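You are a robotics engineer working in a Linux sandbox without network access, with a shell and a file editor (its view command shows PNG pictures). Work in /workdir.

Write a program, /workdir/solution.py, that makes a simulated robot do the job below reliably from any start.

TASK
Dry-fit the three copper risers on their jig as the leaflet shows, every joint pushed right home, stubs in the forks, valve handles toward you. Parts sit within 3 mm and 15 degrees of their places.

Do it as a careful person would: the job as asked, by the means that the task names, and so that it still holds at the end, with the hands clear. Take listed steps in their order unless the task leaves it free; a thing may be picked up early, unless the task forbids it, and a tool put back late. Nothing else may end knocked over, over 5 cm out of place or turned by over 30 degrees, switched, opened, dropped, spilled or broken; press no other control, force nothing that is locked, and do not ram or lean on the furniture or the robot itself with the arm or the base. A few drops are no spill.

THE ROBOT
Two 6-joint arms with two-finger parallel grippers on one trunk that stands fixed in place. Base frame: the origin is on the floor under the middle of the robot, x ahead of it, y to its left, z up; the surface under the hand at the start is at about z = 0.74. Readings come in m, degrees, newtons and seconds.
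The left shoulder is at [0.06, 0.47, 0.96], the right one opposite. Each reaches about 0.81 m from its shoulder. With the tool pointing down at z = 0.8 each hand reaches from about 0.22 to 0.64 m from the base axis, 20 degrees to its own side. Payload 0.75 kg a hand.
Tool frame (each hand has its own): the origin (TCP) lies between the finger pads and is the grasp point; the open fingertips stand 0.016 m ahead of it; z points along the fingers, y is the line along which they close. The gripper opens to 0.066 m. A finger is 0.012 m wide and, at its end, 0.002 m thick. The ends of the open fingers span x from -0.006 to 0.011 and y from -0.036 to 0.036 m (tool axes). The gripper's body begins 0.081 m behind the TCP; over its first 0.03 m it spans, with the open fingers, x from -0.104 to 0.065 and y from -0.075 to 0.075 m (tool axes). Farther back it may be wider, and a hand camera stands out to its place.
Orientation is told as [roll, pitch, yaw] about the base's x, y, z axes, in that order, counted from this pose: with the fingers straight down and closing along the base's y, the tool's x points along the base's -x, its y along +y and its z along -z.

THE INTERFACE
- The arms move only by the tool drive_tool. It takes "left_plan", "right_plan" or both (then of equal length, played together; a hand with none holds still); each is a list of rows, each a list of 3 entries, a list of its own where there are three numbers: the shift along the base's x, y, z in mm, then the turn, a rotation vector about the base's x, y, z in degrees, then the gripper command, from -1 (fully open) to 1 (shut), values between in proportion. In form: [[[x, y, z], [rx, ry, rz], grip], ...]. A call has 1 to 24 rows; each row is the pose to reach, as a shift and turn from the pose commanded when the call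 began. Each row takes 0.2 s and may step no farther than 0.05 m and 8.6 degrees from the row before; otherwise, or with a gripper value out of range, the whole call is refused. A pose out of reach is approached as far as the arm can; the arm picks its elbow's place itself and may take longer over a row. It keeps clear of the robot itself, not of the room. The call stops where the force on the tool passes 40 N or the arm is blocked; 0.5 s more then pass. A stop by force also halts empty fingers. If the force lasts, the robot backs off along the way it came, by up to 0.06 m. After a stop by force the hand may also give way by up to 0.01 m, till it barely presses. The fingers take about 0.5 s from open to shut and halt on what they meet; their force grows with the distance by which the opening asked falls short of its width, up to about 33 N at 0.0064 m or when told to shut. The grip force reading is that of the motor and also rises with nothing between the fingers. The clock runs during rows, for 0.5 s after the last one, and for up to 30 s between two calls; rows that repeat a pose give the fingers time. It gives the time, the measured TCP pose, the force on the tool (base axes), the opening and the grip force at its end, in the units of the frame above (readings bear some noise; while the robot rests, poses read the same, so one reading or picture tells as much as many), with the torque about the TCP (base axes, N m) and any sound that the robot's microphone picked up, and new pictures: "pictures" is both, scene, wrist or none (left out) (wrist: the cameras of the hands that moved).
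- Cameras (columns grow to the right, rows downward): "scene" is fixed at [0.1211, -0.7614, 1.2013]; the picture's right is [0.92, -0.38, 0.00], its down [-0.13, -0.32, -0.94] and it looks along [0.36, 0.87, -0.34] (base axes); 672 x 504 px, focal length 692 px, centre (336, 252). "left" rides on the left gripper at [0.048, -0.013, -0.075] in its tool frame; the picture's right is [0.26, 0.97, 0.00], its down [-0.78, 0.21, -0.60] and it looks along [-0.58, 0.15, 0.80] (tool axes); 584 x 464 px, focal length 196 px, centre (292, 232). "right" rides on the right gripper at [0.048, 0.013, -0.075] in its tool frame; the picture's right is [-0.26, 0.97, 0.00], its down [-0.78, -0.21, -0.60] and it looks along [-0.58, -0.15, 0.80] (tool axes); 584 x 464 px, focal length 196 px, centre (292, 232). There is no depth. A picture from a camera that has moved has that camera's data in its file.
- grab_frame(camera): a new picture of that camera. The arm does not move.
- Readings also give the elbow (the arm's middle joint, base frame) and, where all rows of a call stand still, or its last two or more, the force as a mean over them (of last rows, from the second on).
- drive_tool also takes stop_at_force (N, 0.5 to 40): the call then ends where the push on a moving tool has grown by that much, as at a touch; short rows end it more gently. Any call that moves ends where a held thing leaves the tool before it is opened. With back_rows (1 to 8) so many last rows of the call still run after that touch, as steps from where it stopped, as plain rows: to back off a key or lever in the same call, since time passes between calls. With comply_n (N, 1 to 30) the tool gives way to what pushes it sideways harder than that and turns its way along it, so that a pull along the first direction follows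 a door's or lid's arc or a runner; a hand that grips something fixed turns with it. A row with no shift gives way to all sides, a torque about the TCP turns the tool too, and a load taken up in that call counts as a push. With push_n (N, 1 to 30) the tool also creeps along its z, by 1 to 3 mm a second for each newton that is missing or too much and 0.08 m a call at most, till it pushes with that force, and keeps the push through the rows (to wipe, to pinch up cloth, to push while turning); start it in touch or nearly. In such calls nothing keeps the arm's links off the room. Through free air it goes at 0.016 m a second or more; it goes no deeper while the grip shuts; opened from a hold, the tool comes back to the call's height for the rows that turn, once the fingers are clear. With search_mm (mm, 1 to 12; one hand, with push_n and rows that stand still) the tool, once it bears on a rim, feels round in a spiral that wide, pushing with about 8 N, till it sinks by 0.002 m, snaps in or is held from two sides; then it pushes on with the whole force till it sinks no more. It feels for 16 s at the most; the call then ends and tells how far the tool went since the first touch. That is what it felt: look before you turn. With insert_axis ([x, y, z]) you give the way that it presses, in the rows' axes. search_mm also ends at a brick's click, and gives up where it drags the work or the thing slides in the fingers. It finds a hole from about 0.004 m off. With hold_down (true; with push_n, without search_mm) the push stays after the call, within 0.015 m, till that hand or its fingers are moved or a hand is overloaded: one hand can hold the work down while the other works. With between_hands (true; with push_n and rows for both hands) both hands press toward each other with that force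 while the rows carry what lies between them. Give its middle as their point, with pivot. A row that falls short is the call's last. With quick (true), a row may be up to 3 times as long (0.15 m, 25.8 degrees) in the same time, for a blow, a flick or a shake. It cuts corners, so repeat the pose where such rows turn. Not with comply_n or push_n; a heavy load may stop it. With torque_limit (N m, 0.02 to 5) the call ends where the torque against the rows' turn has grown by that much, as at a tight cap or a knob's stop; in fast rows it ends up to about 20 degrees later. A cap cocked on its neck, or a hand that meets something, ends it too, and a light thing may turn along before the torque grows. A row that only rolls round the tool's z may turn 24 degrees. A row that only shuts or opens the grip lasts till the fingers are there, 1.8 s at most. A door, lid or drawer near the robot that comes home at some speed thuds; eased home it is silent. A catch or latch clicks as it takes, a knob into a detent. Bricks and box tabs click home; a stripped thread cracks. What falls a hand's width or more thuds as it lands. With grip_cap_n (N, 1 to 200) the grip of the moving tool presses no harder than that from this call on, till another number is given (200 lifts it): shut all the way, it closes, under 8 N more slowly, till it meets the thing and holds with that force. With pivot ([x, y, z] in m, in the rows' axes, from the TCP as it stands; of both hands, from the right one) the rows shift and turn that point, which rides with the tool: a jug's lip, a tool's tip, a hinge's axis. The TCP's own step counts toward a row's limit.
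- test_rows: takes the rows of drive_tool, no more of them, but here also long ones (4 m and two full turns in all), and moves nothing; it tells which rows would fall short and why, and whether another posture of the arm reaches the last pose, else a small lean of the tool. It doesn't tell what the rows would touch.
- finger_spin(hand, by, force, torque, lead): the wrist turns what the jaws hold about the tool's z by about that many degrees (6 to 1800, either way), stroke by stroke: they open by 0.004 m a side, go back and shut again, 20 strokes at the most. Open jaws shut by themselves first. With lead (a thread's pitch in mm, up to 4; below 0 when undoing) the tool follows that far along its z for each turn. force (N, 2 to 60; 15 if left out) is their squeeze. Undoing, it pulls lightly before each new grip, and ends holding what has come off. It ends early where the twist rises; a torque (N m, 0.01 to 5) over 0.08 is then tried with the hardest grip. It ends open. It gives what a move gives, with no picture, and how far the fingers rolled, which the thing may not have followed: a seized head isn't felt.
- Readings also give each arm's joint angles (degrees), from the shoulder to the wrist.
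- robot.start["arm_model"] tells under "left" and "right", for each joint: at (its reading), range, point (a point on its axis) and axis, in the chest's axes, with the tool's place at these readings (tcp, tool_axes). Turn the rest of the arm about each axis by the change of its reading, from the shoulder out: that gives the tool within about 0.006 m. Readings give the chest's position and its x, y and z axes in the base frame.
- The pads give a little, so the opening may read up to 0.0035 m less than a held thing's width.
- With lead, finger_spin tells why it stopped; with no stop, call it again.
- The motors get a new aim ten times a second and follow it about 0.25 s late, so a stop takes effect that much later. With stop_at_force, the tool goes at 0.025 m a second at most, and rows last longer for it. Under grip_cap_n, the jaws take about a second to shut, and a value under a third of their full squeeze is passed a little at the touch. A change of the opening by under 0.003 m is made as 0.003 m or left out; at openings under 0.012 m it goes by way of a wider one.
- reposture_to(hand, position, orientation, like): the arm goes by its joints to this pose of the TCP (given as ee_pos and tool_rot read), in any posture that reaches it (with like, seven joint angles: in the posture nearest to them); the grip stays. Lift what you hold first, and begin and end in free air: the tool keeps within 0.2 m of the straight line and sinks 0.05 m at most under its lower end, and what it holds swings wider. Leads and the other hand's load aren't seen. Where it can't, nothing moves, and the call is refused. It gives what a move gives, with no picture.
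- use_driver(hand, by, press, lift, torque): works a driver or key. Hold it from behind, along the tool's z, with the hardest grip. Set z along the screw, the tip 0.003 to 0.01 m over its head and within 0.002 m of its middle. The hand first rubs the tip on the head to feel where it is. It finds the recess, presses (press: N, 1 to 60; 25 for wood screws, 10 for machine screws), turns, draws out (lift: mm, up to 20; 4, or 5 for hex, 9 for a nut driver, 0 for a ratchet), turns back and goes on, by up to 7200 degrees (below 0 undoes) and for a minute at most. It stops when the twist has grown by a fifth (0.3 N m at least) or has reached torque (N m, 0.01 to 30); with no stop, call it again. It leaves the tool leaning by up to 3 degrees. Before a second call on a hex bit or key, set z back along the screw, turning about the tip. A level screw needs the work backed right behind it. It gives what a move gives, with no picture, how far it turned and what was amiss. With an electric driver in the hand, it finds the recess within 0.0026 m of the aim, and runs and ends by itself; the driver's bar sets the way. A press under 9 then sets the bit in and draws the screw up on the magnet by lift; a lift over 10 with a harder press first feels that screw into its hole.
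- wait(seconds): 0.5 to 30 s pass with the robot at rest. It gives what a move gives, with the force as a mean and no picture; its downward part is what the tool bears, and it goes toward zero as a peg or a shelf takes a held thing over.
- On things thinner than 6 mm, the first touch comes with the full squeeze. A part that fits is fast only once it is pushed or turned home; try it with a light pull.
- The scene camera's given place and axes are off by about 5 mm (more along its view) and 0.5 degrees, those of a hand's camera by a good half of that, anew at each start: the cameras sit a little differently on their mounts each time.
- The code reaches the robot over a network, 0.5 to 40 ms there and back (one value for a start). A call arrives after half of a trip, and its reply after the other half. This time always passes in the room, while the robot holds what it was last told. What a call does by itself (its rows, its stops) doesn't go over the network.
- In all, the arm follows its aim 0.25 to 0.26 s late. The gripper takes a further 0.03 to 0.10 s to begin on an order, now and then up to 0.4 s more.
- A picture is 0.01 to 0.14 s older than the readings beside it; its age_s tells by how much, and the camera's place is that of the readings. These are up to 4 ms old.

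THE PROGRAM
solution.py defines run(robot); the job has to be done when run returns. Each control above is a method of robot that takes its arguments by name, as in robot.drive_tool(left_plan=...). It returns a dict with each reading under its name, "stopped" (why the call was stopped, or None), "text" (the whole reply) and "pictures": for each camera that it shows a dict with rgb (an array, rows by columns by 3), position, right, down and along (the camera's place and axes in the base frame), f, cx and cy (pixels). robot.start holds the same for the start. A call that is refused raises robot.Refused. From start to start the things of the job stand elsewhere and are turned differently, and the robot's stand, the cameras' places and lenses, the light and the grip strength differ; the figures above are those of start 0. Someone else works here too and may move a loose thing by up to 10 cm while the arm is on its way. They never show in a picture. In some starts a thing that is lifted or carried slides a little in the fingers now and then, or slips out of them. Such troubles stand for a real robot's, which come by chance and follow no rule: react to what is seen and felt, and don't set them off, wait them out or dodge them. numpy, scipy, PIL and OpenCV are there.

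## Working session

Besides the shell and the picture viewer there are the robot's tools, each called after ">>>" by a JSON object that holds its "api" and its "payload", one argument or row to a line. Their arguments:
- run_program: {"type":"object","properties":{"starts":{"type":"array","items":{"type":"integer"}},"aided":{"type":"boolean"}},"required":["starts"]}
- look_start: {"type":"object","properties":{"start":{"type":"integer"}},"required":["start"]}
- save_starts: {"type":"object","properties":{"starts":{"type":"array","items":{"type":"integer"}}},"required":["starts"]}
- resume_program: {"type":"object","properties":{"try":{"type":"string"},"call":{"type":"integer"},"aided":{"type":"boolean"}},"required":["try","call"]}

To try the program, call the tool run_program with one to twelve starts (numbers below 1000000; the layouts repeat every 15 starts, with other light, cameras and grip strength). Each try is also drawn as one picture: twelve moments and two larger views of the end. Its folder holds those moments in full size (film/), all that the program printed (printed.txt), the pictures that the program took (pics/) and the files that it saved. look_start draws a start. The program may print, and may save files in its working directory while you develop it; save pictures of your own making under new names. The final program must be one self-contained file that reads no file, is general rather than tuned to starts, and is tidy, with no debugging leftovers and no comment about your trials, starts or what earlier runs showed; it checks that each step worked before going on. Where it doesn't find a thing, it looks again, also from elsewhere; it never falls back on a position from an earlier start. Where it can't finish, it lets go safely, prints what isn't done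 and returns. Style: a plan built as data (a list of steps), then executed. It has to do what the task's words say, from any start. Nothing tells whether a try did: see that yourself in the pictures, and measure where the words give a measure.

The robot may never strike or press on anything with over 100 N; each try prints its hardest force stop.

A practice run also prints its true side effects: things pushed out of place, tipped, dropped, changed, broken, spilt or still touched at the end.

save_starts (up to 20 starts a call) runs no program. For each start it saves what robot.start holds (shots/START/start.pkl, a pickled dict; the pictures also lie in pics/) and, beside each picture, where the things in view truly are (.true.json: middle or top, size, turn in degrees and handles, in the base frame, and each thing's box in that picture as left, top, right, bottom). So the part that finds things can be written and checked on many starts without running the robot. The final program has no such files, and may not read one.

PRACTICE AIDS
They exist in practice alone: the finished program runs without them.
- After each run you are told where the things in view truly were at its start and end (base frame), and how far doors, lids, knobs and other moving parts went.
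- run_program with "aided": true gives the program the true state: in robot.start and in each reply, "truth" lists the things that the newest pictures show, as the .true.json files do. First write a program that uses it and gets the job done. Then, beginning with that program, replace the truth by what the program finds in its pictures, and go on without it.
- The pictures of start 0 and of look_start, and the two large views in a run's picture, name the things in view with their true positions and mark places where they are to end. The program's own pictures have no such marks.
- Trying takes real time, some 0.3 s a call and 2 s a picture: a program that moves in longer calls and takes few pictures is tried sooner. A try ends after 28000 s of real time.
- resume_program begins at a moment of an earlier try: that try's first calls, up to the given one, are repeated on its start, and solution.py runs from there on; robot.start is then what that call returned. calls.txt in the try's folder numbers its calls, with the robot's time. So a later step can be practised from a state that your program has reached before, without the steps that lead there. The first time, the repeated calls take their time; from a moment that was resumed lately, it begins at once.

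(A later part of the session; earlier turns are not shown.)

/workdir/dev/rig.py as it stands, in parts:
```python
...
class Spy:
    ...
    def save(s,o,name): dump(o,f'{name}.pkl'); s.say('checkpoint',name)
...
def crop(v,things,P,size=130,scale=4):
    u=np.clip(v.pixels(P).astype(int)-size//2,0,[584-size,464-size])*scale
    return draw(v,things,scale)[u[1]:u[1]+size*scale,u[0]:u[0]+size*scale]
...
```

>>> {"api": "run_program", "payload": {
  "starts": [112,113,114,115,116,117]
}}

```text
start 112: the program ran to its end; ended at 2054 s after 988 calls; force stops 0; side effects: none; picture: runs/060_start112/film.png
truly, at the start (base frame, m): medium cut tube middle [0.408, 0.172, 0.778], turned 90.0 degrees; medium cut tube middle [0.456, 0.218, 0.778], turned 90.0 degrees; medium cut tube middle [0.504, 0.172, 0.778], turned 90.0 degrees; bright copper tee middle [0.305, 0.221, 0.749], turned -162.0 degrees; bright copper tee middle [0.302, -0.183, 0.749], turned 139.0 degrees; bright copper elbow middle [0.392, -0.057, 0.749], turned 173.0 degrees; long cut tube middle [0.642, -0.187, 0.748], turned 26.0 degrees; bright end cap middle [0.359, 0.216, 0.747], turned 111.0 degrees; long cut tube middle [0.558, -0.202, 0.754], turned -162.0 degrees; bright end cap middle [0.602, 0.072, 0.747], turned -8.0 degrees; long cut tube middle [0.442, -0.19, 0.754], turned 0.0 degrees; bright end cap middle [0.473, 0.137, 0.747], turned 28.0 degrees; short cut tube middle [0.364, 0.264, 0.762], turned 168.0 degrees; short cut tube middle [0.386, 0.332, 0.762], turned 49.0 degrees; red-handled ball valve middle [0.385, -0.137, 0.765], turned 13.0 degrees; water hammer arrester middle [0.42, 0.098, 0.78], turned 131.0 degrees
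truly, at the end (base frame, m): medium cut tube middle [0.545, 0.0, 0.8], turned 76.0 degrees; medium cut tube middle [0.546, -0.08, 0.797], turned -46.0 degrees; medium cut tube middle [0.545, 0.08, 0.8], turned -4.0 degrees; bright copper tee middle [0.537, 0.08, 0.845], turned -90.0 degrees; bright copper tee middle [0.537, 0.0, 0.845], turned 90.0 degrees; bright copper elbow middle [0.537, -0.08, 0.836], turned 90.0 degrees; long cut tube middle [0.483, -0.079, 0.845], turned -87.0 degrees; bright end cap middle [0.443, 0.079, 0.845], turned -90.0 degrees; long cut tube middle [0.485, 0.0, 0.845], turned 90.0 degrees; bright end cap middle [0.443, -0.001, 0.845], turned -90.0 degrees; long cut tube middle [0.485, 0.08, 0.845], turned -90.0 degrees; bright end cap middle [0.442, -0.079, 0.844], turned -90.0 degrees; short cut tube middle [0.545, 0.0, 0.879], turned 87.0 degrees; short cut tube middle [0.545, 0.08, 0.879], turned -40.0 degrees; red-handled ball valve middle [0.534, 0.08, 0.914], turned -90.0 degrees; water hammer arrester middle [0.545, 0.0, 0.966], turned 105.0 degrees
   0 s: survey
 153 s: tow
 153 s: make_room
 317 s: mount medium tube of the cold riser
 385 s: mount medium tube of the hot riser
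 449 s: mount medium tube of the return riser
 550 s: mount tee of the cold riser
 605 s: mount tee of the hot riser
 656 s: mount elbow of the return riser
 668 s: Trouble: the elbow is not where it was
 700 s: make_room
 700 s: mount elbow of the return riser
 754 s: make_room
 754 s: mount long tube of the cold riser
 864 s: mount long tube of the hot riser
 975 s: mount long tube of the return riser
1073 s: Trouble: the long tube of the return riser does not go in
1092 s: review elbow of the return riser
1138 s: mount long tube of the return riser
1216 s: mount cap of the cold riser
1282 s: mount cap of the hot riser
1356 s: mount cap of the return riser
1425 s: mount short tube of the cold riser
1494 s: mount short tube of the hot riser
1549 s: mount blue valve of the cold riser
1657 s: mount red valve of the hot riser
1757 s: mount arrester of the cold riser
1819 s: mount arrester of the hot riser
1878 s: review blue valve of the cold riser
1902 s: review red valve of the hot riser
1925 s: review arrester of the cold riser
1951 s: review arrester of the hot riser
1972 s: review cap of the cold riser
1996 s: review cap of the hot riser
2021 s: review cap of the return riser
All three risers are fitted and checked.

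start 113: the program ran to its end; ended at 1988 s after 960 calls; force stops 0; side effects: none; picture: runs/060_start113/film.png
truly, at the start (base frame, m): medium cut tube middle [0.408, 0.172, 0.778], turned 90.0 degrees; medium cut tube middle [0.456, 0.218, 0.778], turned 90.0 degrees; medium cut tube middle [0.504, 0.172, 0.778], turned 90.0 degrees; bright copper tee middle [0.295, 0.241, 0.749], turned -175.0 degrees; bright copper tee middle [0.319, -0.192, 0.749], turned -177.0 degrees; bright copper elbow middle [0.336, -0.022, 0.749], turned 147.0 degrees; long cut tube middle [0.586, -0.196, 0.748], turned 2.0 degrees; bright end cap middle [0.283, 0.171, 0.747], turned 38.0 degrees; long cut tube middle [0.518, -0.189, 0.754], turned -11.0 degrees; bright end cap middle [0.622, -0.09, 0.747], turned 131.0 degrees; long cut tube middle [0.4, -0.199, 0.748], turned 2.0 degrees; bright end cap middle [0.42, -0.059, 0.747], turned -59.0 degrees; short cut tube middle [0.668, 0.288, 0.762], turned -8.0 degrees; short cut tube middle [0.617, 0.013, 0.762], turned 169.0 degrees; red-handled ball valve middle [0.278, -0.086, 0.765], turned -14.0 degrees; water hammer arrester middle [0.421, 0.094, 0.78], turned 136.0 degrees
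truly, at the end (base frame, m): medium cut tube middle [0.545, 0.0, 0.8], turned -3.0 degrees; medium cut tube middle [0.546, -0.08, 0.797], turned -77.0 degrees; medium cut tube middle [0.545, 0.08, 0.8], turned -4.0 degrees; bright copper tee middle [0.537, 0.0, 0.845], turned -90.0 degrees; bright copper tee middle [0.537, 0.08, 0.845], turned -91.0 degrees; bright copper elbow middle [0.536, -0.08, 0.836], turned 89.0 degrees; long cut tube middle [0.485, 0.0, 0.845], turned 90.0 degrees; bright end cap middle [0.444, 0.0, 0.845], turned -89.0 degrees; long cut tube middle [0.483, -0.079, 0.845], turned -85.0 degrees; bright end cap middle [0.442, -0.079, 0.844], turned -89.0 degrees; long cut tube middle [0.484, 0.08, 0.845], turned 90.0 degrees; bright end cap middle [0.443, 0.081, 0.845], turned 89.0 degrees; short cut tube middle [0.545, 0.08, 0.879], turned -86.0 degrees; short cut tube middle [0.545, 0.0, 0.879], turned 161.0 degrees; red-handled ball valve middle [0.534, 0.08, 0.914], turned -89.0 degrees; water hammer arrester middle [0.544, 0.08, 0.966], turned -160.0 degrees
   0 s: survey
 163 s: tow
 163 s: make_room
 180 s: Trouble: the cap is not where it was
 214 s: make_room
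 306 s: mount medium tube of the cold riser
 377 s: mount medium tube of the hot riser
 444 s: mount medium tube of the return riser
 546 s: mount tee of the cold riser
 593 s: mount tee of the hot riser
 686 s: mount elbow of the return riser
 747 s: make_room
 747 s: mount long tube of the cold riser
 885 s: mount long tube of the hot riser
 960 s: mount long tube of the return riser
1072 s: Trouble: something is in the way at the joint
1085 s: Trouble: the long tube of the return riser does not go in
1105 s: review elbow of the return riser
1129 s: mount long tube of the return riser
1184 s: mount cap of the cold riser
1247 s: mount cap of the hot riser
1317 s: mount cap of the return riser
1402 s: mount short tube of the cold riser
1453 s: mount short tube of the hot riser
1507 s: mount blue valve of the cold riser
1594 s: mount red valve of the hot riser
1687 s: mount arrester of the cold riser
1747 s: mount arrester of the hot riser
1809 s: review blue valve of the cold riser
1832 s: review red valve of the hot riser
1856 s: review arrester of the cold riser
1881 s: review arrester of the hot riser
1902 s: review cap of the cold riser
1926 s: review cap of the hot riser
1953 s: review cap of the return riser
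All three risers are fitted and checked.

start 114: the program ran to its end; ended at 2222 s after 1037 calls; force stops 0; side effects: none; picture: runs/060_start114/film.png
truly, at the start (base frame, m): medium cut tube middle [0.508, 0.122, 0.778], turned 90.0 degrees; medium cut tube middle [0.556, 0.168, 0.778], turned 90.0 degrees; medium cut tube middle [0.604, 0.122, 0.778], turned 90.0 degrees; bright copper tee middle [0.409, 0.108, 0.749], turned -176.0 degrees; bright copper tee middle [0.386, -0.229, 0.749], turned 149.0 degrees; bright copper elbow middle [0.513, -0.025, 0.749], turned 132.0 degrees; long cut tube middle [0.691, -0.271, 0.748], turned -11.0 degrees; bright end cap middle [0.411, 0.164, 0.747], turned 102.0 degrees; long cut tube middle [0.613, -0.246, 0.754], turned 179.0 degrees; bright end cap middle [0.368, 0.183, 0.747], turned -126.0 degrees; long cut tube middle [0.493, -0.235, 0.748], turned -5.0 degrees; bright end cap middle [0.431, -0.103, 0.747], turned -177.0 degrees; short cut tube middle [0.436, -0.161, 0.762], turned -41.0 degrees; short cut tube middle [0.537, -0.106, 0.762], turned -9.0 degrees; red-handled ball valve middle [0.471, -0.259, 0.765], turned 176.0 degrees; water hammer arrester middle [0.539, 0.038, 0.78], turned 40.0 degrees
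truly, at the end (base frame, m): medium cut tube middle [0.645, -0.05, 0.8], turned 97.0 degrees; medium cut tube middle [0.645, -0.13, 0.797], turned 52.0 degrees; medium cut tube middle [0.645, 0.03, 0.8], turned 14.0 degrees; bright copper tee middle [0.637, 0.03, 0.845], turned -89.0 degrees; bright copper tee middle [0.637, -0.05, 0.845], turned 90.0 degrees; bright copper elbow middle [0.636, -0.13, 0.837], turned 89.0 degrees; long cut tube middle [0.583, -0.129, 0.844], turned 85.0 degrees; bright end cap middle [0.541, -0.129, 0.843], turned -89.0 degrees; long cut tube middle [0.584, 0.03, 0.845], turned 90.0 degrees; bright end cap middle [0.543, 0.03, 0.845], turned 90.0 degrees; long cut tube middle [0.585, -0.05, 0.845], turned -90.0 degrees; bright end cap middle [0.544, -0.05, 0.845], turned -90.0 degrees; short cut tube middle [0.645, -0.05, 0.879], turned -22.0 degrees; short cut tube middle [0.645, 0.03, 0.879], turned -13.0 degrees; red-handled ball valve middle [0.634, 0.03, 0.914], turned -89.0 degrees; water hammer arrester middle [0.644, 0.03, 0.966], turned 15.0 degrees
   0 s: survey
 166 s: tow
 166 s: make_room
 243 s: mount medium tube of the cold riser
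 313 s: review medium tube of the cold riser
 334 s: mount medium tube of the hot riser
 394 s: mount medium tube of the return riser
 488 s: mount tee of the cold riser
 575 s: mount tee of the hot riser
 705 s: mount elbow of the return riser
 813 s: make_room
 813 s: mount long tube of the cold riser
 893 s: mount long tube of the hot riser
1013 s: mount long tube of the return riser
1122 s: review long tube of the return riser
1148 s: mount cap of the cold riser
1215 s: review cap of the cold riser
1240 s: mount cap of the hot riser
1314 s: mount cap of the return riser
1409 s: review cap of the return riser
1431 s: mount short tube of the cold riser
1490 s: mount short tube of the hot riser
1548 s: mount blue valve of the cold riser
1616 s: mount red valve of the hot riser
1636 s: Trouble: the red valve is not where it was
1665 s: make_room
1665 s: mount red valve of the hot riser
1756 s: mount arrester of the cold riser
1808 s: mount arrester of the hot riser
1873 s: review blue valve of the cold riser
1924 s: review red valve of the hot riser
1953 s: review arrester of the cold riser
1982 s: review arrester of the hot riser
2009 s: review cap of the cold riser
2060 s: nudge cap of the cold riser
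2093 s: review arrester of the cold riser
2116 s: review cap of the cold riser
2140 s: review cap of the hot riser
2188 s: review cap of the return riser
All three risers are fitted and checked.

start 115: the program ran to its end; ended at 2137 s after 971 calls; force stops 0; side effects: none; picture: runs/060_start115/film.png
truly, at the start (base frame, m): medium cut tube middle [0.408, 0.172, 0.778], turned 90.0 degrees; medium cut tube middle [0.456, 0.218, 0.778], turned 90.0 degrees; medium cut tube middle [0.504, 0.172, 0.778], turned 90.0 degrees; bright copper tee middle [0.323, 0.186, 0.749], turned -166.0 degrees; bright copper tee middle [0.293, -0.088, 0.749], turned 159.0 degrees; bright copper elbow middle [0.368, 0.044, 0.749], turned 170.0 degrees; long cut tube middle [0.617, -0.162, 0.748], turned -4.0 degrees; bright end cap middle [0.259, 0.216, 0.747], turned 112.0 degrees; long cut tube middle [0.469, -0.183, 0.754], turned 0.0 degrees; bright end cap middle [0.308, -0.154, 0.747], turned -162.0 degrees; long cut tube middle [0.442, -0.19, 0.754], turned 0.0 degrees; bright end cap middle [0.359, 0.292, 0.747], turned 17.0 degrees; short cut tube middle [0.304, 0.119, 0.762], turned 176.0 degrees; short cut tube middle [0.396, -0.109, 0.762], turned -68.0 degrees; red-handled ball valve middle [0.364, -0.177, 0.765], turned -138.0 degrees; water hammer arrester middle [0.452, -0.024, 0.78], turned -139.0 degrees
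truly, at the end (base frame, m): medium cut tube middle [0.545, 0.0, 0.8], turned 6.0 degrees; medium cut tube middle [0.545, 0.08, 0.8], turned -4.0 degrees; medium cut tube middle [0.546, -0.08, 0.797], turned 60.0 degrees; bright copper tee middle [0.537, 0.08, 0.845], turned -90.0 degrees; bright copper tee middle [0.537, 0.0, 0.845], turned 91.0 degrees; bright copper elbow middle [0.537, -0.081, 0.836], turned 90.0 degrees; long cut tube middle [0.485, -0.001, 0.845], turned 91.0 degrees; bright end cap middle [0.443, 0.079, 0.845], turned 90.0 degrees; long cut tube middle [0.483, -0.08, 0.845], turned 88.0 degrees; bright end cap middle [0.442, -0.08, 0.844], turned 89.0 degrees; long cut tube middle [0.484, 0.079, 0.845], turned 90.0 degrees; bright end cap middle [0.444, -0.001, 0.845], turned 91.0 degrees; short cut tube middle [0.545, 0.08, 0.879], turned -50.0 degrees; red-handled ball valve middle [0.533, 0.08, 0.914], turned -88.0 degrees; water hammer arrester middle [0.544, 0.0, 0.966], turned -102.0 degrees; blue-handled ball valve middle [0.534, 0.0, 0.914], turned -89.0 degrees
   0 s: survey
 168 s: tow
 168 s: make_room
 230 s: mount medium tube of the cold riser
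 306 s: mount medium tube of the hot riser
 367 s: mount medium tube of the return riser
 475 s: mount tee of the cold riser
 489 s: Trouble: the tee is not where it was
 520 s: make_room
 520 s: mount tee of the cold riser
 594 s: mount tee of the hot riser
 690 s: Trouble: the tee of the hot riser does not go in
 708 s: review medium tube of the hot riser
 731 s: mount tee of the hot riser
 747 s: Trouble: the tee is not where it was
 781 s: make_room
 781 s: mount tee of the hot riser
 849 s: mount elbow of the return riser
 950 s: make_room
 950 s: mount long tube of the cold riser
1048 s: mount long tube of the hot riser
1189 s: mount long tube of the return riser
1262 s: mount cap of the cold riser
1333 s: review cap of the cold riser
1359 s: mount cap of the hot riser
1450 s: mount cap of the return riser
1524 s: mount short tube of the cold riser
1589 s: review short tube of the cold riser
1607 s: mount short tube of the hot riser
1662 s: mount blue valve of the cold riser
1688 s: Trouble: the blue valve is not where it was
1723 s: make_room
1723 s: mount blue valve of the cold riser
1770 s: mount red valve of the hot riser
1826 s: mount arrester of the cold riser
1882 s: mount arrester of the hot riser
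1944 s: review blue valve of the cold riser
1975 s: review red valve of the hot riser
2003 s: review arrester of the cold riser
2034 s: review arrester of the hot riser
2057 s: review cap of the cold riser
2083 s: review cap of the hot riser
2106 s: review cap of the return riser
All three risers are fitted and checked.

start 116: the program ran to its end; ended at 1756 s after 857 calls; force stops 0; side effects: none; picture: runs/060_start116/film.png
truly, at the start (base frame, m): medium cut tube middle [0.458, 0.072, 0.778], turned 90.0 degrees; medium cut tube middle [0.506, 0.118, 0.778], turned 90.0 degrees; medium cut tube middle [0.554, 0.072, 0.778], turned 90.0 degrees; bright copper tee middle [0.388, 0.029, 0.749], turned -154.0 degrees; bright copper tee middle [0.419, -0.311, 0.749], turned -174.0 degrees; bright copper elbow middle [0.403, -0.113, 0.749], turned 169.0 degrees; long cut tube middle [0.674, -0.256, 0.748], turned -4.0 degrees; bright end cap middle [0.394, -0.178, 0.747], turned -46.0 degrees; long cut tube middle [0.479, -0.169, 0.748], turned 17.0 degrees; bright end cap middle [0.335, 0.119, 0.747], turned 3.0 degrees; long cut tube middle [0.461, -0.28, 0.748], turned 0.0 degrees; bright end cap middle [0.621, -0.361, 0.747], turned -175.0 degrees; short cut tube middle [0.349, 0.194, 0.762], turned 77.0 degrees; short cut tube middle [0.711, 0.11, 0.762], turned 179.0 degrees; red-handled ball valve middle [0.33, -0.176, 0.765], turned 21.0 degrees; water hammer arrester middle [0.645, -0.024, 0.78], turned 150.0 degrees
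truly, at the end (base frame, m): medium cut tube middle [0.595, -0.1, 0.8], turned 103.0 degrees; medium cut tube middle [0.596, -0.18, 0.797], turned 113.0 degrees; medium cut tube middle [0.595, -0.02, 0.8], turned 8.0 degrees; bright copper tee middle [0.587, -0.1, 0.845], turned -91.0 degrees; bright copper tee middle [0.587, -0.02, 0.845], turned 90.0 degrees; bright copper elbow middle [0.586, -0.18, 0.836], turned 90.0 degrees; long cut tube middle [0.535, -0.021, 0.845], turned 91.0 degrees; bright end cap middle [0.493, -0.099, 0.845], turned 89.0 degrees; long cut tube middle [0.534, -0.099, 0.845], turned -104.0 degrees; bright end cap middle [0.494, -0.021, 0.845], turned 90.0 degrees; long cut tube middle [0.533, -0.179, 0.845], turned -7.0 degrees; bright end cap middle [0.492, -0.179, 0.844], turned 90.0 degrees; short cut tube middle [0.595, -0.1, 0.879], turned 29.0 degrees; short cut tube middle [0.595, -0.02, 0.879], turned 157.0 degrees; red-handled ball valve middle [0.584, -0.02, 0.914], turned -90.0 degrees; water hammer arrester middle [0.593, -0.1, 0.966], turned -179.0 degrees
   0 s: survey
 162 s: tow
 162 s: make_room
 248 s: mount medium tube of the cold riser
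 316 s: mount medium tube of the hot riser
 381 s: mount medium tube of the return riser
 436 s: mount tee of the cold riser
 523 s: mount tee of the hot riser
 568 s: Trouble: the tee is not where it was
 594 s: make_room
 594 s: mount tee of the hot riser
 678 s: mount elbow of the return riser
 740 s: make_room
 740 s: mount long tube of the cold riser
 821 s: mount long tube of the hot riser
 912 s: mount long tube of the return riser
 995 s: mount cap of the cold riser
1059 s: mount cap of the hot riser
1134 s: mount cap of the return riser
1206 s: review cap of the return riser
1232 s: mount short tube of the cold riser
1288 s: review short tube of the cold riser
1308 s: mount short tube of the hot riser
1370 s: mount blue valve of the cold riser
1419 s: mount red valve of the hot riser
1479 s: mount arrester of the cold riser
1532 s: mount arrester of the hot riser
1582 s: review blue valve of the cold riser
1610 s: review red valve of the hot riser
1632 s: review arrester of the cold riser
1658 s: review arrester of the hot riser
1678 s: review cap of the cold riser
1703 s: review cap of the hot riser
1727 s: review cap of the return riser
All three risers are fitted and checked.

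start 117: the program ran to its end; ended at 2194 s after 1058 calls; force stops 0; side effects: none; picture: runs/060_start117/film.png
truly, at the start (base frame, m): medium cut tube middle [0.458, 0.172, 0.778], turned 90.0 degrees; medium cut tube middle [0.506, 0.218, 0.778], turned 90.0 degrees; medium cut tube middle [0.554, 0.172, 0.778], turned 90.0 degrees; bright copper tee middle [0.378, 0.224, 0.749], turned -164.0 degrees; bright copper tee middle [0.354, -0.192, 0.749], turned -168.0 degrees; bright copper elbow middle [0.407, -0.05, 0.749], turned 123.0 degrees; long cut tube middle [0.675, -0.234, 0.748], turned 149.0 degrees; bright end cap middle [0.41, 0.038, 0.747], turned -39.0 degrees; long cut tube middle [0.561, -0.193, 0.754], turned 18.0 degrees; bright end cap middle [0.428, -0.109, 0.747], turned 63.0 degrees; long cut tube middle [0.492, -0.205, 0.754], turned 9.0 degrees; bright end cap middle [0.308, 0.202, 0.747], turned 177.0 degrees; short cut tube middle [0.391, 0.15, 0.762], turned -27.0 degrees; short cut tube middle [0.481, -0.104, 0.762], turned 14.0 degrees; red-handled ball valve middle [0.471, -0.055, 0.765], turned 112.0 degrees; water hammer arrester middle [0.65, 0.049, 0.78], turned -32.0 degrees
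truly, at the end (base frame, m): medium cut tube middle [0.595, 0.0, 0.8], turned 99.0 degrees; medium cut tube middle [0.596, -0.08, 0.797], turned -127.0 degrees; medium cut tube middle [0.595, 0.08, 0.8], turned -12.0 degrees; bright copper tee middle [0.587, 0.0, 0.845], turned 90.0 degrees; bright copper tee middle [0.587, 0.08, 0.845], turned -90.0 degrees; bright copper elbow middle [0.587, -0.08, 0.836], turned 90.0 degrees; long cut tube middle [0.533, -0.08, 0.845], turned 91.0 degrees; bright end cap middle [0.492, -0.079, 0.844], turned 90.0 degrees; long cut tube middle [0.534, 0.08, 0.845], turned 90.0 degrees; bright end cap middle [0.494, -0.001, 0.845], turned 91.0 degrees; long cut tube middle [0.535, 0.0, 0.845], turned 91.0 degrees; bright end cap middle [0.492, 0.08, 0.845], turned 90.0 degrees; short cut tube middle [0.595, 0.0, 0.879], turned 5.0 degrees; short cut tube middle [0.595, 0.08, 0.879], turned -10.0 degrees; red-handled ball valve middle [0.584, 0.079, 0.914], turned -89.0 degrees; water hammer arrester middle [0.594, 0.08, 0.966], turned -43.0 degrees
   0 s: survey
 172 s: tow
 172 s: make_room
 217 s: mount medium tube of the cold riser
 292 s: mount medium tube of the hot riser
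 363 s: mount medium tube of the return riser
 470 s: mount tee of the cold riser
 607 s: mount tee of the hot riser
 708 s: mount elbow of the return riser
 792 s: make_room
 792 s: mount long tube of the cold riser
 962 s: Trouble: something is in the way at the joint
 997 s: review long tube of the cold riser
1038 s: mount long tube of the hot riser
1102 s: Trouble: stopped in row 5 (left hand): the held thing left the tool; the commanded pose is now the measured one
1147 s: make_room
1147 s: mount long tube of the hot riser
1213 s: mount long tube of the return riser
1320 s: mount cap of the cold riser
1405 s: mount cap of the hot riser
1476 s: mount cap of the return riser
1566 s: mount short tube of the cold riser
1618 s: mount short tube of the hot riser
1674 s: mount blue valve of the cold riser
1766 s: mount red valve of the hot riser
1864 s: mount arrester of the cold riser
1930 s: mount arrester of the hot riser
1988 s: review blue valve of the cold riser
2015 s: review red valve of the hot riser
2040 s: review arrester of the cold riser
2068 s: review arrester of the hot riser
2093 s: review cap of the cold riser
2116 s: review cap of the hot riser
2163 s: review cap of the return riser
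All three risers are fitted and checked.
```

```bash
cd /workdir; cmp solution.py tmp/final_060.py && echo same; ls runs | tail -7; cat tmp/top.py | cut -c1-220; ls shots | tr '\n' ' '
```

```text
same
059_start5
060_start112
060_start113
060_start114
060_start115
060_start116
060_start117
"fit valves and arresters in the last review pictures of unaided runs"
import sys,re; sys.path.insert(0,'/workdir/dev')
from after import *
ims=[]
for run in sys.argv[1:]:
    j,view,I,G=rebuild(run)
    for s in PLAN: j.mounted[s.key]=Thing(s.part,KINDS[s.part],j.places[s.key])
    L=[(float(m[1]),m[2]) for l in open(f'/workdir/runs/{run}/printed.txt') if (m:=re.match(r' *(\d+) s: (.*)',l))]+[(1e9,'')]
    out=[]
    for s in PLAN[14:]:
        ks=[k for k,(t,w) in enumerate(L) if w==f'review {s}']
        if not ks: out.append(f'{s.key} never reviewed'); continue
        k=ks[-1]; idx=[i for i,(n,t) in enumerate(G) if L[k][0]+1<t<=L[k+1][0]+1][:4][-2:] if L[k+1][0]<1e9 else [len(G)-2,len(G)-1]
        V=[view(i,.035) for i in idx]; r=j.fault(s,V); p=j.mounted[s.key]; P=j.places[s.key]; b=j.mounted[s.below]
        d=(p.middle-apply(P,p.shape.middle))/MM; w=twist_between(P,p.T)[3:]/DEG
        out.append(f'{s.riser[0]}-{s.part[:4]} {r or ""} {d.round(1)} {w.round().astype(int)} out{apart(p.T,b.T@outlet(s.base,s.part))[0]/MM:.1f}')
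        if s.riser=='cold' or s.part=='arrester': ims+=[crop(v,opaque(j.things()),p.middle,125,2) for v in V]
    print(run,*out,sep=' | ',flush=True)
sheet(ims,6,f'/workdir/tmp/top{sys.argv[1][-1]}.png')
0 1 10 100 101 102 103 104 105 106 107 108 109 11 110 111 12 13 14 2 3 4 5 6 7 8 9 
```

>>> {"api": "save_starts", "payload": {
  "starts": [112,113,114,115,116,117]
}}

```text
shots/112: start.pkl, pics/000_scene.true.json, pics/000_right.true.json, pics/000_left.true.json
shots/113: start.pkl, pics/000_scene.true.json, pics/000_right.true.json, pics/000_left.true.json
shots/114: start.pkl, pics/000_scene.true.json, pics/000_right.true.json, pics/000_left.true.json
shots/115: start.pkl, pics/000_scene.true.json, pics/000_right.true.json, pics/000_left.true.json
shots/116: start.pkl, pics/000_scene.true.json, pics/000_right.true.json, pics/000_left.true.json
shots/117: start.pkl, pics/000_scene.true.json, pics/000_right.true.json, pics/000_left.true.json
```

```bash
cd /workdir; export OMP_NUM_THREADS=1; (timeout 250 python3 tmp/top.py 060_start112 060_start113 060_start114 > tmp/o1.txt 2>&1 &  timeout 250 python3 tmp/top.py 060_start115 060_start116 060_start117 > tmp/o2.txt 2>&1; wait); cat tmp/o1.txt tmp/o2.txt | cut -c1-330; ls runs/060_start112/film | tr '\n' ' '
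```

```text
060_start112 | c-blue  [ 0.4  1.3 -0.7] [ 0  0 -1] out0.1 | h-red   [-0.5 -0.2 -1.1] [ 0 -1  0] out-0.9 | c-arre  [ 0.2  0.4 -0.8] [ 0 -1  0] out-0.2 | h-arre  [-1.6  0.1 -0.6] [ 1 -1  0] out-0.3
060_start113 | c-blue  [-0.5  0.2  0.1] [ 0 -1 -1] out0.6 | h-red   [ 0.2 -0.8 -0.1] [ 0 -1  1] out0.1 | c-arre  [-0.3  0.1 -0.5] [0 0 0] out0.2 | h-arre  [ 0.1 -0.7  0.4] [ 0 -1  0] out0.4
060_start114 | c-blue  [0.3 1.2 0.2] [ 0  0 -3] out0.2 | h-red   [1.  0.6 0.3] [ 0 -1  1] out0.5 | c-arre  [ 0.3 -0.4  1. ] [-1  0  0] out1.0 | h-arre  [0.4 0.4 0.4] [ 0 -1  0] out0.3
060_start115 | c-blue  [ 0.3  0.5 -0.7] [ 0 -1  0] out-0.6 | h-red   [ 0.  -0.5 -0.4] [ 0 -1  2] out-0.3 | c-arre  [-0.9  0.3 -0.4] [ 0 -1  0] out0.2 | h-arre  [-1.   0.4  0.5] [1 0 0] out0.9
060_start116 | c-blue  [-0.5 -0.3 -0.5] [ 0 -1  0] out-0.6 | h-red   [-0.  -0.6  0. ] [ 0 -1  0] out0.2 | c-arre  [-1.4  0.7 -0.3] [ 0 -1  0] out0.5 | h-arre  [0.6 0.2 0.3] [ 0 -2  0] out0.6
060_start117 | c-blue  [ 0.4  0.1 -1. ] [ 0 -1  1] out-0.8 | h-red   [ 0.3 -0.9 -0.2] [ 0 -1  1] out0.5 | c-arre  [-0.1  0.9 -0.4] [ 0 -1  0] out0.5 | h-arre  [-0.  -0.6 -0.1] [ 0 -1  1] out0.7
00_0s.png 01_58s.png 02_111s.png 03_174s.png 04_281s.png 05_473s.png 06_733s.png 07_951s.png 08_1175s.png 09_1373s.png 10_1694s.png 11_2054s.png 
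```

```bash
cd /workdir; python3 -c "
from PIL import Image
im=Image.open('runs/060_start112/film.png'); print(im.size)
ims=[Image.open(f'runs/060_start{s}/film.png').convert('RGB') for s in range(112,118)]
W,H=ims[0].size
c=[i.crop((0,int(H*.58),W,H)) for i in ims]
w=900; c=[i.resize((w,int(w*i.size[1]/i.size[0]))) for i in c]; h=c[0].size[1]
m=Image.new('RGB',(2*w,3*h))
for k,i in enumerate(c): m.paste(i,(k%2*w,k//2*h))
m.save('tmp/m.png')"; cmp solution.py tmp/final_060.py && echo same
```

```text
(1280, 1000)
same
```

>>> {"api": "run_program", "payload": {
  "starts": [118,119,120,121]
}}

```text
start 118: the program ran to its end; ended at 2368 s after 1146 calls; force stops 0; side effects: none; picture: runs/062_start118/film.png
truly, at the start (base frame, m): medium cut tube middle [0.458, 0.172, 0.778], turned 90.0 degrees; medium cut tube middle [0.506, 0.218, 0.778], turned 90.0 degrees; medium cut tube middle [0.554, 0.172, 0.778], turned 90.0 degrees; bright copper tee middle [0.346, 0.2, 0.749], turned -167.0 degrees; bright copper tee middle [0.341, -0.194, 0.749], turned 152.0 degrees; bright copper elbow middle [0.435, 0.024, 0.749], turned 132.0 degrees; long cut tube middle [0.632, -0.205, 0.748], turned -8.0 degrees; bright end cap middle [0.409, 0.222, 0.747], turned -89.0 degrees; long cut tube middle [0.54, -0.19, 0.754], turned 0.0 degrees; bright end cap middle [0.392, -0.03, 0.747], turned 126.0 degrees; long cut tube middle [0.492, -0.19, 0.754], turned 0.0 degrees; bright end cap middle [0.33, -0.123, 0.747], turned -115.0 degrees; short cut tube middle [0.467, 0.092, 0.762], turned 131.0 degrees; short cut tube middle [0.353, -0.067, 0.762], turned -70.0 degrees; red-handled ball valve middle [0.442, -0.103, 0.765], turned 82.0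 degrees; water hammer arrester middle [0.674, 0.233, 0.78], turned 109.0 degrees
truly, at the end (base frame, m): medium cut tube middle [0.595, 0.0, 0.8], turned 99.0 degrees; medium cut tube middle [0.595, 0.08, 0.8], turned 10.0 degrees; medium cut tube middle [0.596, -0.08, 0.797], turned -128.0 degrees; bright copper tee middle [0.587, 0.0, 0.845], turned 89.0 degrees; bright copper tee middle [0.587, 0.08, 0.845], turned -90.0 degrees; bright copper elbow middle [0.587, -0.079, 0.836], turned 90.0 degrees; long cut tube middle [0.533, -0.079, 0.845], turned 79.0 degrees; bright end cap middle [0.494, 0.079, 0.845], turned 91.0 degrees; long cut tube middle [0.535, 0.08, 0.845], turned -117.0 degrees; bright end cap middle [0.492, -0.079, 0.843], turned -90.0 degrees; long cut tube middle [0.535, 0.001, 0.845], turned 90.0 degrees; bright end cap middle [0.494, 0.001, 0.845], turned -90.0 degrees; short cut tube middle [0.595, 0.08, 0.879], turned 64.0 degrees; short cut tube middle [0.595, 0.0, 0.879], turned -102.0 degrees; red-handled ball valve middle [0.584, 0.08, 0.914], turned -90.0 degrees; water hammer arrester middle [0.595, 0.08, 0.966], turned 57.0 degrees
   0 s: survey
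 162 s: tow
 162 s: make_room
 162 s: mount medium tube of the cold riser
 237 s: mount medium tube of the hot riser
 300 s: mount medium tube of the return riser
 402 s: mount tee of the cold riser
 513 s: review tee of the cold riser
 534 s: mount tee of the hot riser
 628 s: mount elbow of the return riser
 718 s: make_room
 718 s: mount long tube of the cold riser
 806 s: mount long tube of the hot riser
 919 s: mount long tube of the return riser
1017 s: review long tube of the return riser
1062 s: refit long tube of the return riser
1107 s: review long tube of the return riser
1130 s: mount cap of the cold riser
1229 s: mount cap of the hot riser
1309 s: mount cap of the return riser
1383 s: review cap of the return riser
1406 s: mount short tube of the cold riser
1459 s: mount short tube of the hot riser
1525 s: review short tube of the hot riser
1548 s: mount blue valve of the cold riser
1630 s: mount red valve of the hot riser
1728 s: mount arrester of the cold riser
1787 s: mount arrester of the hot riser
1847 s: review arrester of the hot riser
1895 s: refit arrester of the hot riser
1937 s: review arrester of the hot riser
1985 s: refit arrester of the hot riser
2050 s: review arrester of the hot riser
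2075 s: review blue valve of the cold riser
2102 s: review red valve of the hot riser
2132 s: review arrester of the cold riser
2160 s: review arrester of the hot riser
2181 s: review cap of the cold riser
2204 s: review cap of the hot riser
2251 s: nudge cap of the hot riser
2290 s: review arrester of the hot riser
2314 s: review cap of the hot riser
2339 s: review cap of the return riser
All three risers are fitted and checked.

start 119: the program ran to its end; ended at 1798 s after 862 calls; force stops 0; side effects: none; picture: runs/062_start119/film.png
truly, at the start (base frame, m): medium cut tube middle [0.458, 0.172, 0.778], turned 90.0 degrees; medium cut tube middle [0.506, 0.218, 0.778], turned 90.0 degrees; medium cut tube middle [0.554, 0.172, 0.778], turned 90.0 degrees; bright copper tee middle [0.343, 0.184, 0.749], turned -150.0 degrees; bright copper tee middle [0.378, -0.186, 0.749], turned 177.0 degrees; bright copper elbow middle [0.414, 0.004, 0.749], turned 146.0 degrees; long cut tube middle [0.667, -0.174, 0.748], turned 1.0 degrees; bright end cap middle [0.447, -0.13, 0.747], turned -80.0 degrees; long cut tube middle [0.563, -0.197, 0.754], turned 43.0 degrees; bright end cap middle [0.49, 0.129, 0.747], turned -78.0 degrees; long cut tube middle [0.492, -0.19, 0.754], turned 0.0 degrees; bright end cap middle [0.466, -0.042, 0.747], turned -8.0 degrees; short cut tube middle [0.303, 0.036, 0.762], turned 67.0 degrees; short cut tube middle [0.427, 0.257, 0.762], turned 92.0 degrees; red-handled ball valve middle [0.388, -0.075, 0.765], turned -103.0 degrees; water hammer arrester middle [0.666, 0.258, 0.78], turned -139.0 degrees
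truly, at the end (base frame, m): medium cut tube middle [0.595, 0.0, 0.8], turned 98.0 degrees; medium cut tube middle [0.595, -0.08, 0.797], turned -37.0 degrees; medium cut tube middle [0.595, 0.08, 0.8], turned -13.0 degrees; bright copper tee middle [0.587, 0.08, 0.845], turned -90.0 degrees; bright copper tee middle [0.587, 0.0, 0.845], turned 91.0 degrees; bright copper elbow middle [0.586, -0.08, 0.836], turned 89.0 degrees; long cut tube middle [0.533, -0.08, 0.845], turned 86.0 degrees; bright end cap middle [0.493, -0.001, 0.845], turned 91.0 degrees; long cut tube middle [0.534, 0.08, 0.845], turned -90.0 degrees; bright end cap middle [0.493, 0.08, 0.845], turned 90.0 degrees; long cut tube middle [0.535, -0.001, 0.845], turned 91.0 degrees; bright end cap middle [0.492, -0.079, 0.843], turned -69.0 degrees; short cut tube middle [0.595, 0.0, 0.879], turned 106.0 degrees; short cut tube middle [0.595, 0.08, 0.879], turned 5.0 degrees; red-handled ball valve middle [0.583, 0.08, 0.914], turned -90.0 degrees; water hammer arrester middle [0.593, 0.08, 0.966], turned 144.0 degrees
   0 s: survey
 162 s: tow
 162 s: make_room
 208 s: mount medium tube of the cold riser
 283 s: mount medium tube of the hot riser
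 343 s: mount medium tube of the return riser
 445 s: mount tee of the cold riser
 533 s: mount tee of the hot riser
 588 s: mount elbow of the return riser
 674 s: make_room
 674 s: mount long tube of the cold riser
 778 s: mount long tube of the hot riser
 901 s: mount long tube of the return riser
 980 s: mount cap of the cold riser
1055 s: mount cap of the hot riser
1124 s: mount cap of the return riser
1196 s: review cap of the return riser
1218 s: mount short tube of the cold riser
1272 s: mount short tube of the hot riser
1326 s: mount blue valve of the cold riser
1414 s: mount red valve of the hot riser
1435 s: Trouble: stopped in row 5 (left hand): the held thing left the tool; the commanded pose is now the measured one
1466 s: make_room
1466 s: mount red valve of the hot riser
1517 s: mount arrester of the cold riser
1575 s: mount arrester of the hot riser
1628 s: review blue valve of the cold riser
1652 s: review red valve of the hot riser
1677 s: review arrester of the cold riser
1702 s: review arrester of the hot riser
1724 s: review cap of the cold riser
1747 s: review cap of the hot riser
1768 s: review cap of the return riser
All three risers are fitted and checked.

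start 120: the program ran to its end; ended at 1971 s after 922 calls; force stops 0; side effects: none; picture: runs/062_start120/film.png
truly, at the start (base frame, m): medium cut tube middle [0.408, 0.172, 0.778], turned 90.0 degrees; medium cut tube middle [0.456, 0.218, 0.778], turned 90.0 degrees; medium cut tube middle [0.504, 0.172, 0.778], turned 90.0 degrees; bright copper tee middle [0.299, 0.065, 0.749], turned -164.0 degrees; bright copper tee middle [0.309, -0.16, 0.749], turned -178.0 degrees; bright copper elbow middle [0.367, -0.015, 0.749], turned 149.0 degrees; long cut tube middle [0.613, -0.201, 0.748], turned 8.0 degrees; bright end cap middle [0.643, 0.16, 0.747], turned -131.0 degrees; long cut tube middle [0.432, -0.066, 0.748], turned -3.0 degrees; bright end cap middle [0.629, -0.126, 0.747], turned 5.0 degrees; long cut tube middle [0.39, -0.107, 0.748], turned -11.0 degrees; bright end cap middle [0.296, -0.031, 0.747], turned 83.0 degrees; short cut tube middle [0.465, 0.277, 0.762], turned -109.0 degrees; short cut tube middle [0.353, 0.333, 0.762], turned 53.0 degrees; red-handled ball valve middle [0.612, -0.007, 0.765], turned -178.0 degrees; water hammer arrester middle [0.512, 0.249, 0.78], turned -34.0 degrees
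truly, at the end (base frame, m): medium cut tube middle [0.545, 0.0, 0.8], turned 4.0 degrees; medium cut tube middle [0.546, -0.08, 0.797], turned -79.0 degrees; bright copper tee middle [0.537, 0.08, 0.845], turned -90.0 degrees; bright copper tee middle [0.537, 0.0, 0.845], turned 90.0 degrees; bright copper elbow middle [0.537, -0.08, 0.836], turned 90.0 degrees; long cut tube middle [0.483, -0.08, 0.845], turned 89.0 degrees; bright end cap middle [0.444, 0.08, 0.845], turned 90.0 degrees; long cut tube middle [0.485, 0.0, 0.845], turned 90.0 degrees; bright end cap middle [0.442, -0.08, 0.844], turned 89.0 degrees; long cut tube middle [0.485, 0.08, 0.845], turned 90.0 degrees; bright end cap middle [0.444, 0.0, 0.845], turned 91.0 degrees; short cut tube middle [0.545, 0.0, 0.879], turned 120.0 degrees; short cut tube middle [0.545, 0.08, 0.879], turned -7.0 degrees; red-handled ball valve middle [0.534, 0.079, 0.914], turned -89.0 degrees; water hammer arrester middle [0.544, 0.08, 0.966], turned -148.0 degrees; blue-handled ball valve middle [0.534, 0.0, 0.914], turned -89.0 degrees
   0 s: survey
 170 s: tow
 170 s: make_room
 228 s: mount medium tube of the cold riser
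 308 s: mount medium tube of the hot riser
 366 s: mount medium tube of the return riser
 472 s: mount tee of the cold riser
 524 s: mount tee of the hot riser
 574 s: mount elbow of the return riser
 630 s: make_room
 630 s: mount long tube of the cold riser
 720 s: mount long tube of the hot riser
 788 s: Trouble: stopped in row 12 (left hand): the held thing left the tool; the commanded pose is now the measured one
 822 s: make_room
 822 s: mount long tube of the hot riser
 919 s: mount long tube of the return riser
 949 s: Trouble: stopped in row 8 (right hand): the held thing left the tool; the commanded pose is now the measured one
 974 s: make_room
 974 s: mount long tube of the return riser
1094 s: mount cap of the cold riser
1160 s: mount cap of the hot riser
1240 s: review cap of the hot riser
1286 s: refit cap of the hot riser
1333 s: review cap of the hot riser
1358 s: mount cap of the return riser
1418 s: review cap of the return riser
1442 s: mount short tube of the cold riser
1496 s: mount short tube of the hot riser
1552 s: mount blue valve of the cold riser
1606 s: mount red valve of the hot riser
1671 s: mount arrester of the cold riser
1724 s: mount arrester of the hot riser
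1787 s: review blue valve of the cold riser
1815 s: review red valve of the hot riser
1838 s: review arrester of the cold riser
1866 s: review arrester of the hot riser
1892 s: review cap of the cold riser
1918 s: review cap of the hot riser
1941 s: review cap of the return riser
All three risers are fitted and checked.

start 121: the program ran to its end; ended at 1943 s after 961 calls; force stops 0; side effects: none; picture: runs/062_start121/film.png
truly, at the start (base frame, m): medium cut tube middle [0.408, 0.272, 0.778], turned 90.0 degrees; medium cut tube middle [0.456, 0.318, 0.778], turned 90.0 degrees; medium cut tube middle [0.504, 0.272, 0.778], turned 90.0 degrees; bright copper tee middle [0.35, 0.274, 0.749], turned -171.0 degrees; bright copper tee middle [0.287, -0.006, 0.749], turned 170.0 degrees; bright copper elbow middle [0.407, 0.137, 0.749], turned 164.0 degrees; long cut tube middle [0.572, -0.093, 0.748], turned 0.0 degrees; bright end cap middle [0.336, 0.027, 0.747], turned 146.0 degrees; long cut tube middle [0.517, -0.097, 0.754], turned 44.0 degrees; bright end cap middle [0.603, 0.079, 0.747], turned 141.0 degrees; long cut tube middle [0.396, -0.084, 0.748], turned 0.0 degrees; bright end cap middle [0.263, 0.226, 0.747], turned -124.0 degrees; short cut tube middle [0.282, 0.298, 0.762], turned 43.0 degrees; short cut tube middle [0.352, 0.161, 0.762], turned 134.0 degrees; red-handled ball valve middle [0.296, 0.095, 0.765], turned 99.0 degrees; water hammer arrester middle [0.471, 0.375, 0.78], turned -93.0 degrees
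truly, at the end (base frame, m): medium cut tube middle [0.545, 0.18, 0.8], turned -34.0 degrees; medium cut tube middle [0.545, 0.1, 0.8], turned -38.0 degrees; medium cut tube middle [0.545, 0.02, 0.797], turned -12.0 degrees; bright copper tee middle [0.537, 0.1, 0.845], turned -90.0 degrees; bright copper tee middle [0.537, 0.18, 0.845], turned -90.0 degrees; bright copper elbow middle [0.536, 0.02, 0.836], turned 90.0 degrees; long cut tube middle [0.483, 0.02, 0.844], turned 95.0 degrees; bright end cap middle [0.442, 0.021, 0.843], turned -88.0 degrees; long cut tube middle [0.484, 0.18, 0.845], turned 90.0 degrees; bright end cap middle [0.444, 0.1, 0.845], turned -90.0 degrees; long cut tube middle [0.485, 0.1, 0.845], turned 90.0 degrees; bright end cap middle [0.443, 0.18, 0.845], turned -90.0 degrees; short cut tube middle [0.545, 0.18, 0.879], turned -161.0 degrees; short cut tube middle [0.545, 0.1, 0.879], turned -162.0 degrees; red-handled ball valve middle [0.534, 0.18, 0.914], turned -89.0 degrees; water hammer arrester middle [0.544, 0.1, 0.966], turned 161.0 degrees
   0 s: survey
 162 s: tow
 162 s: make_room
 206 s: mount medium tube of the cold riser
 278 s: mount medium tube of the hot riser
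 352 s: mount medium tube of the return riser
 423 s: mount tee of the cold riser
 482 s: mount tee of the hot riser
 542 s: mount elbow of the return riser
 639 s: make_room
 639 s: mount long tube of the cold riser
 745 s: mount long tube of the hot riser
 904 s: mount long tube of the return riser
 923 s: Trouble: the long tube is not where it was
 949 s: make_room
 949 s: mount long tube of the return riser
1051 s: mount cap of the cold riser
1120 s: mount cap of the hot riser
1194 s: mount cap of the return riser
1264 s: mount short tube of the cold riser
1325 s: mount short tube of the hot riser
1404 s: mount blue valve of the cold riser
1483 s: mount red valve of the hot riser
1563 s: mount arrester of the cold riser
1622 s: mount arrester of the hot riser
1678 s: Trouble: stopped in row 7 (left hand): the held thing left the tool; the commanded pose is now the measured one
1713 s: make_room
1713 s: mount arrester of the hot riser
1766 s: review blue valve of the cold riser
1792 s: review red valve of the hot riser
1816 s: review arrester of the cold riser
1840 s: review arrester of the hot riser
1866 s: review cap of the cold riser
1891 s: review cap of the hot riser
1913 s: review cap of the return riser
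All three risers are fitted and checked.
```

>>> {"api": "save_starts", "payload": {
  "starts": [118,119,120,121]
}}

```text
shots/118: start.pkl, pics/000_scene.true.json, pics/000_right.true.json, pics/000_left.true.json
shots/119: start.pkl, pics/000_scene.true.json, pics/000_right.true.json, pics/000_left.true.json
shots/120: start.pkl, pics/000_scene.true.json, pics/000_right.true.json, pics/000_left.true.json
shots/121: start.pkl, pics/000_scene.true.json, pics/000_right.true.json, pics/000_left.true.json
```

View /workdir/tmp/m.png

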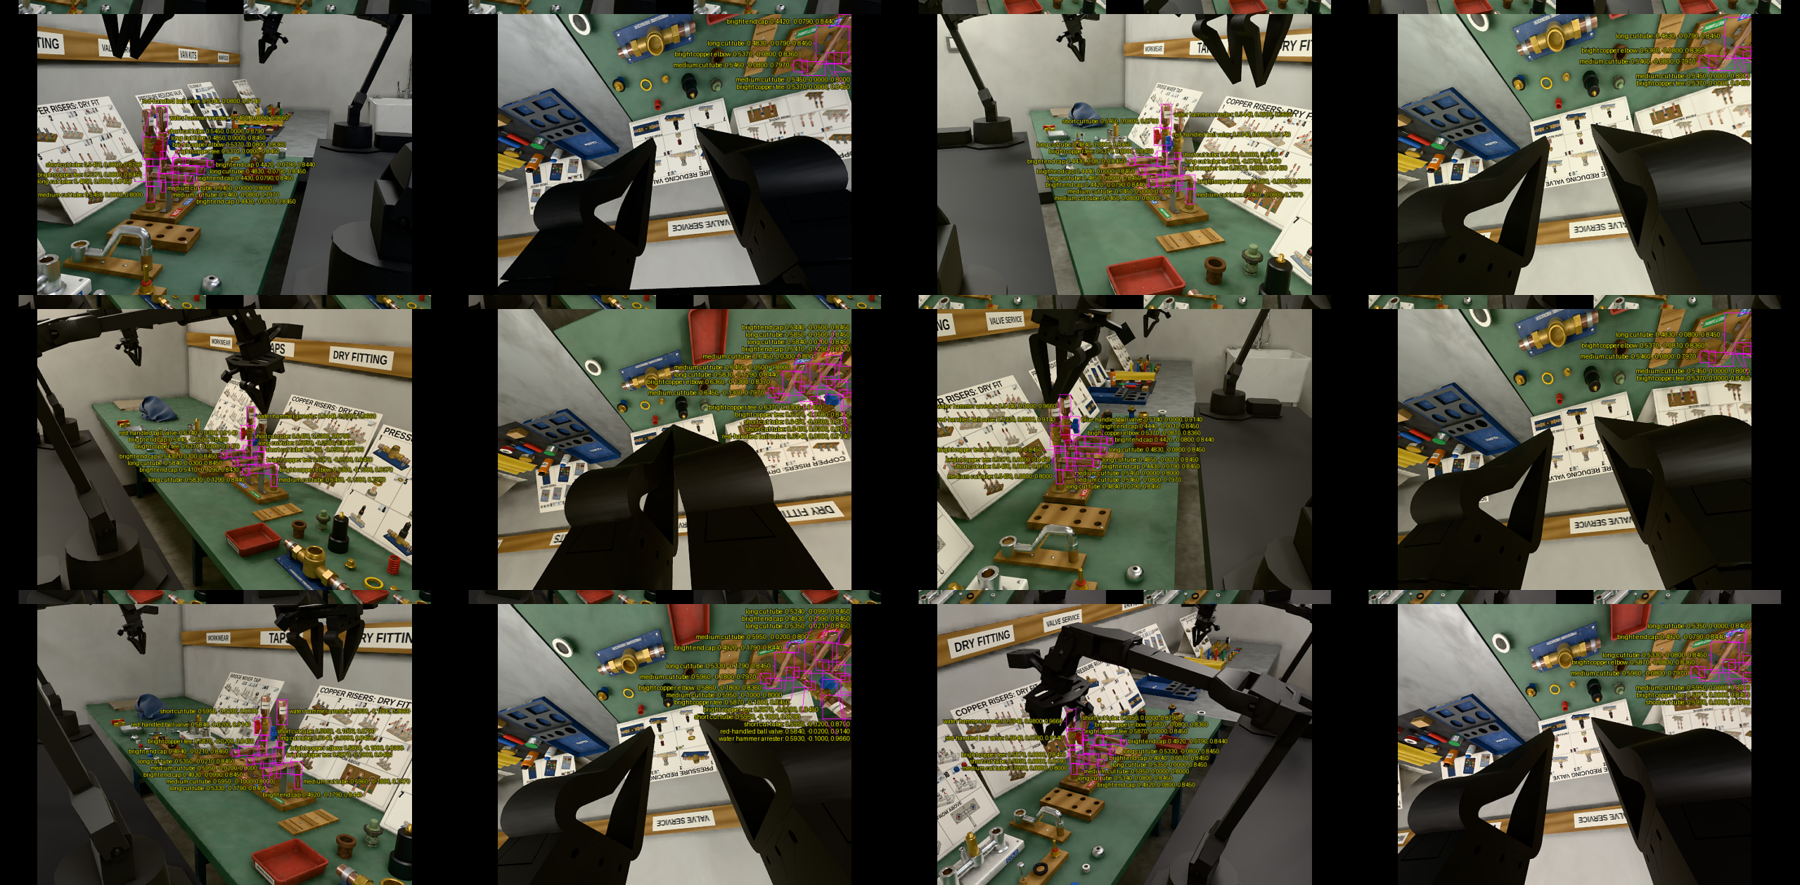

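```bash
cd /workdir; cmp solution.py tmp/final_060.py && echo same; cmp solution.py runs/062_start118/solution.py && echo same_as_run; grep -n "open(\|import \|truth\|pickle\|imwrite\|print(" solution.py; grep -n -i "start [0-9]\|trial\|debug\|earlier run" solution.py; grep -n "#" solution.py | grep -v -- "-----" | cut -c1-160; sed -n 1,22p solution.py
```

```text
same
same_as_run
9:import itertools
10:from collections import Counter, namedtuple
11:from contextlib import suppress
12:from functools import cache, cached_property
14:import cv2
15:import numpy as np
16:from scipy.linalg import block_diag
17:from scipy.ndimage import uniform_filter1d
18:from scipy.sparse.csgraph import dijkstra
19:from scipy.spatial import ConvexHull
20:from scipy.spatial.transform import Rotation
762:        print(f"{self.clock:4.0f} s:", *words)
1289:    def is_open(*edge):
1293:    if is_open(0, 1):
1309:        shut = [edge for edge in zip(path, path[1:]) if not is_open(*edge)]
1316:                far = next(i for i in range(len(path) - 1, 0, -1) if is_open(path[0], path[i]))
2380:        print("Not done:", *task)
2382:        print("All three risers are fitted and checked.")
175:# A solid tells its distance from points, whether it hides them, its surface, and its outline as seen from an eye.
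177:GLINT = 0.2 * MM  # polished sides mirror what lies behind them, and so look this much thinner
554:# What stands fixed round the jig, in the jig's frame: the bench, the tube rack and cradle, and the next stations.
1487:# First views of the left hand (x, y, z in cm; azimuth, tilt, roll in degrees); the right hand mirrors them.
1491:# Stretches of the bench to look over, from the jig (mm), and the room that things not yet seen may take.
1945:# With its elbow straighter than this, an arm is too unsteady to make a joint.
1949:# How far a stub is left pushed back (mm) and dipped (degrees). An elbow holds its stub up only if it leans back.
1951:# A valve's handle weighs its riser forward, so the arrester is left leaning back a little.
"""Dry-fits the three copper risers on their jig.

Both hands first photograph the bench. The pictures calibrate the arms and give the places of the jig, the
leaflet and the parts. Then the steps in PLAN are done in turn: one hand brings a part to its joint, the other
hand's camera measures part and joint, and the part is eased in, pushed home and checked in new pictures.

Lengths are in metres and angles in radians, except in the tables of shapes (mm) and where a name says degrees.
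"""
import itertools
from collections import Counter, namedtuple
from contextlib import suppress
from functools import cache, cached_property

import cv2
import numpy as np
from scipy.linalg import block_diag
from scipy.ndimage import uniform_filter1d
from scipy.sparse.csgraph import dijkstra
from scipy.spatial import ConvexHull
from scipy.spatial.transform import Rotation

MM, DEG = 1e-3, np.pi / 180
```

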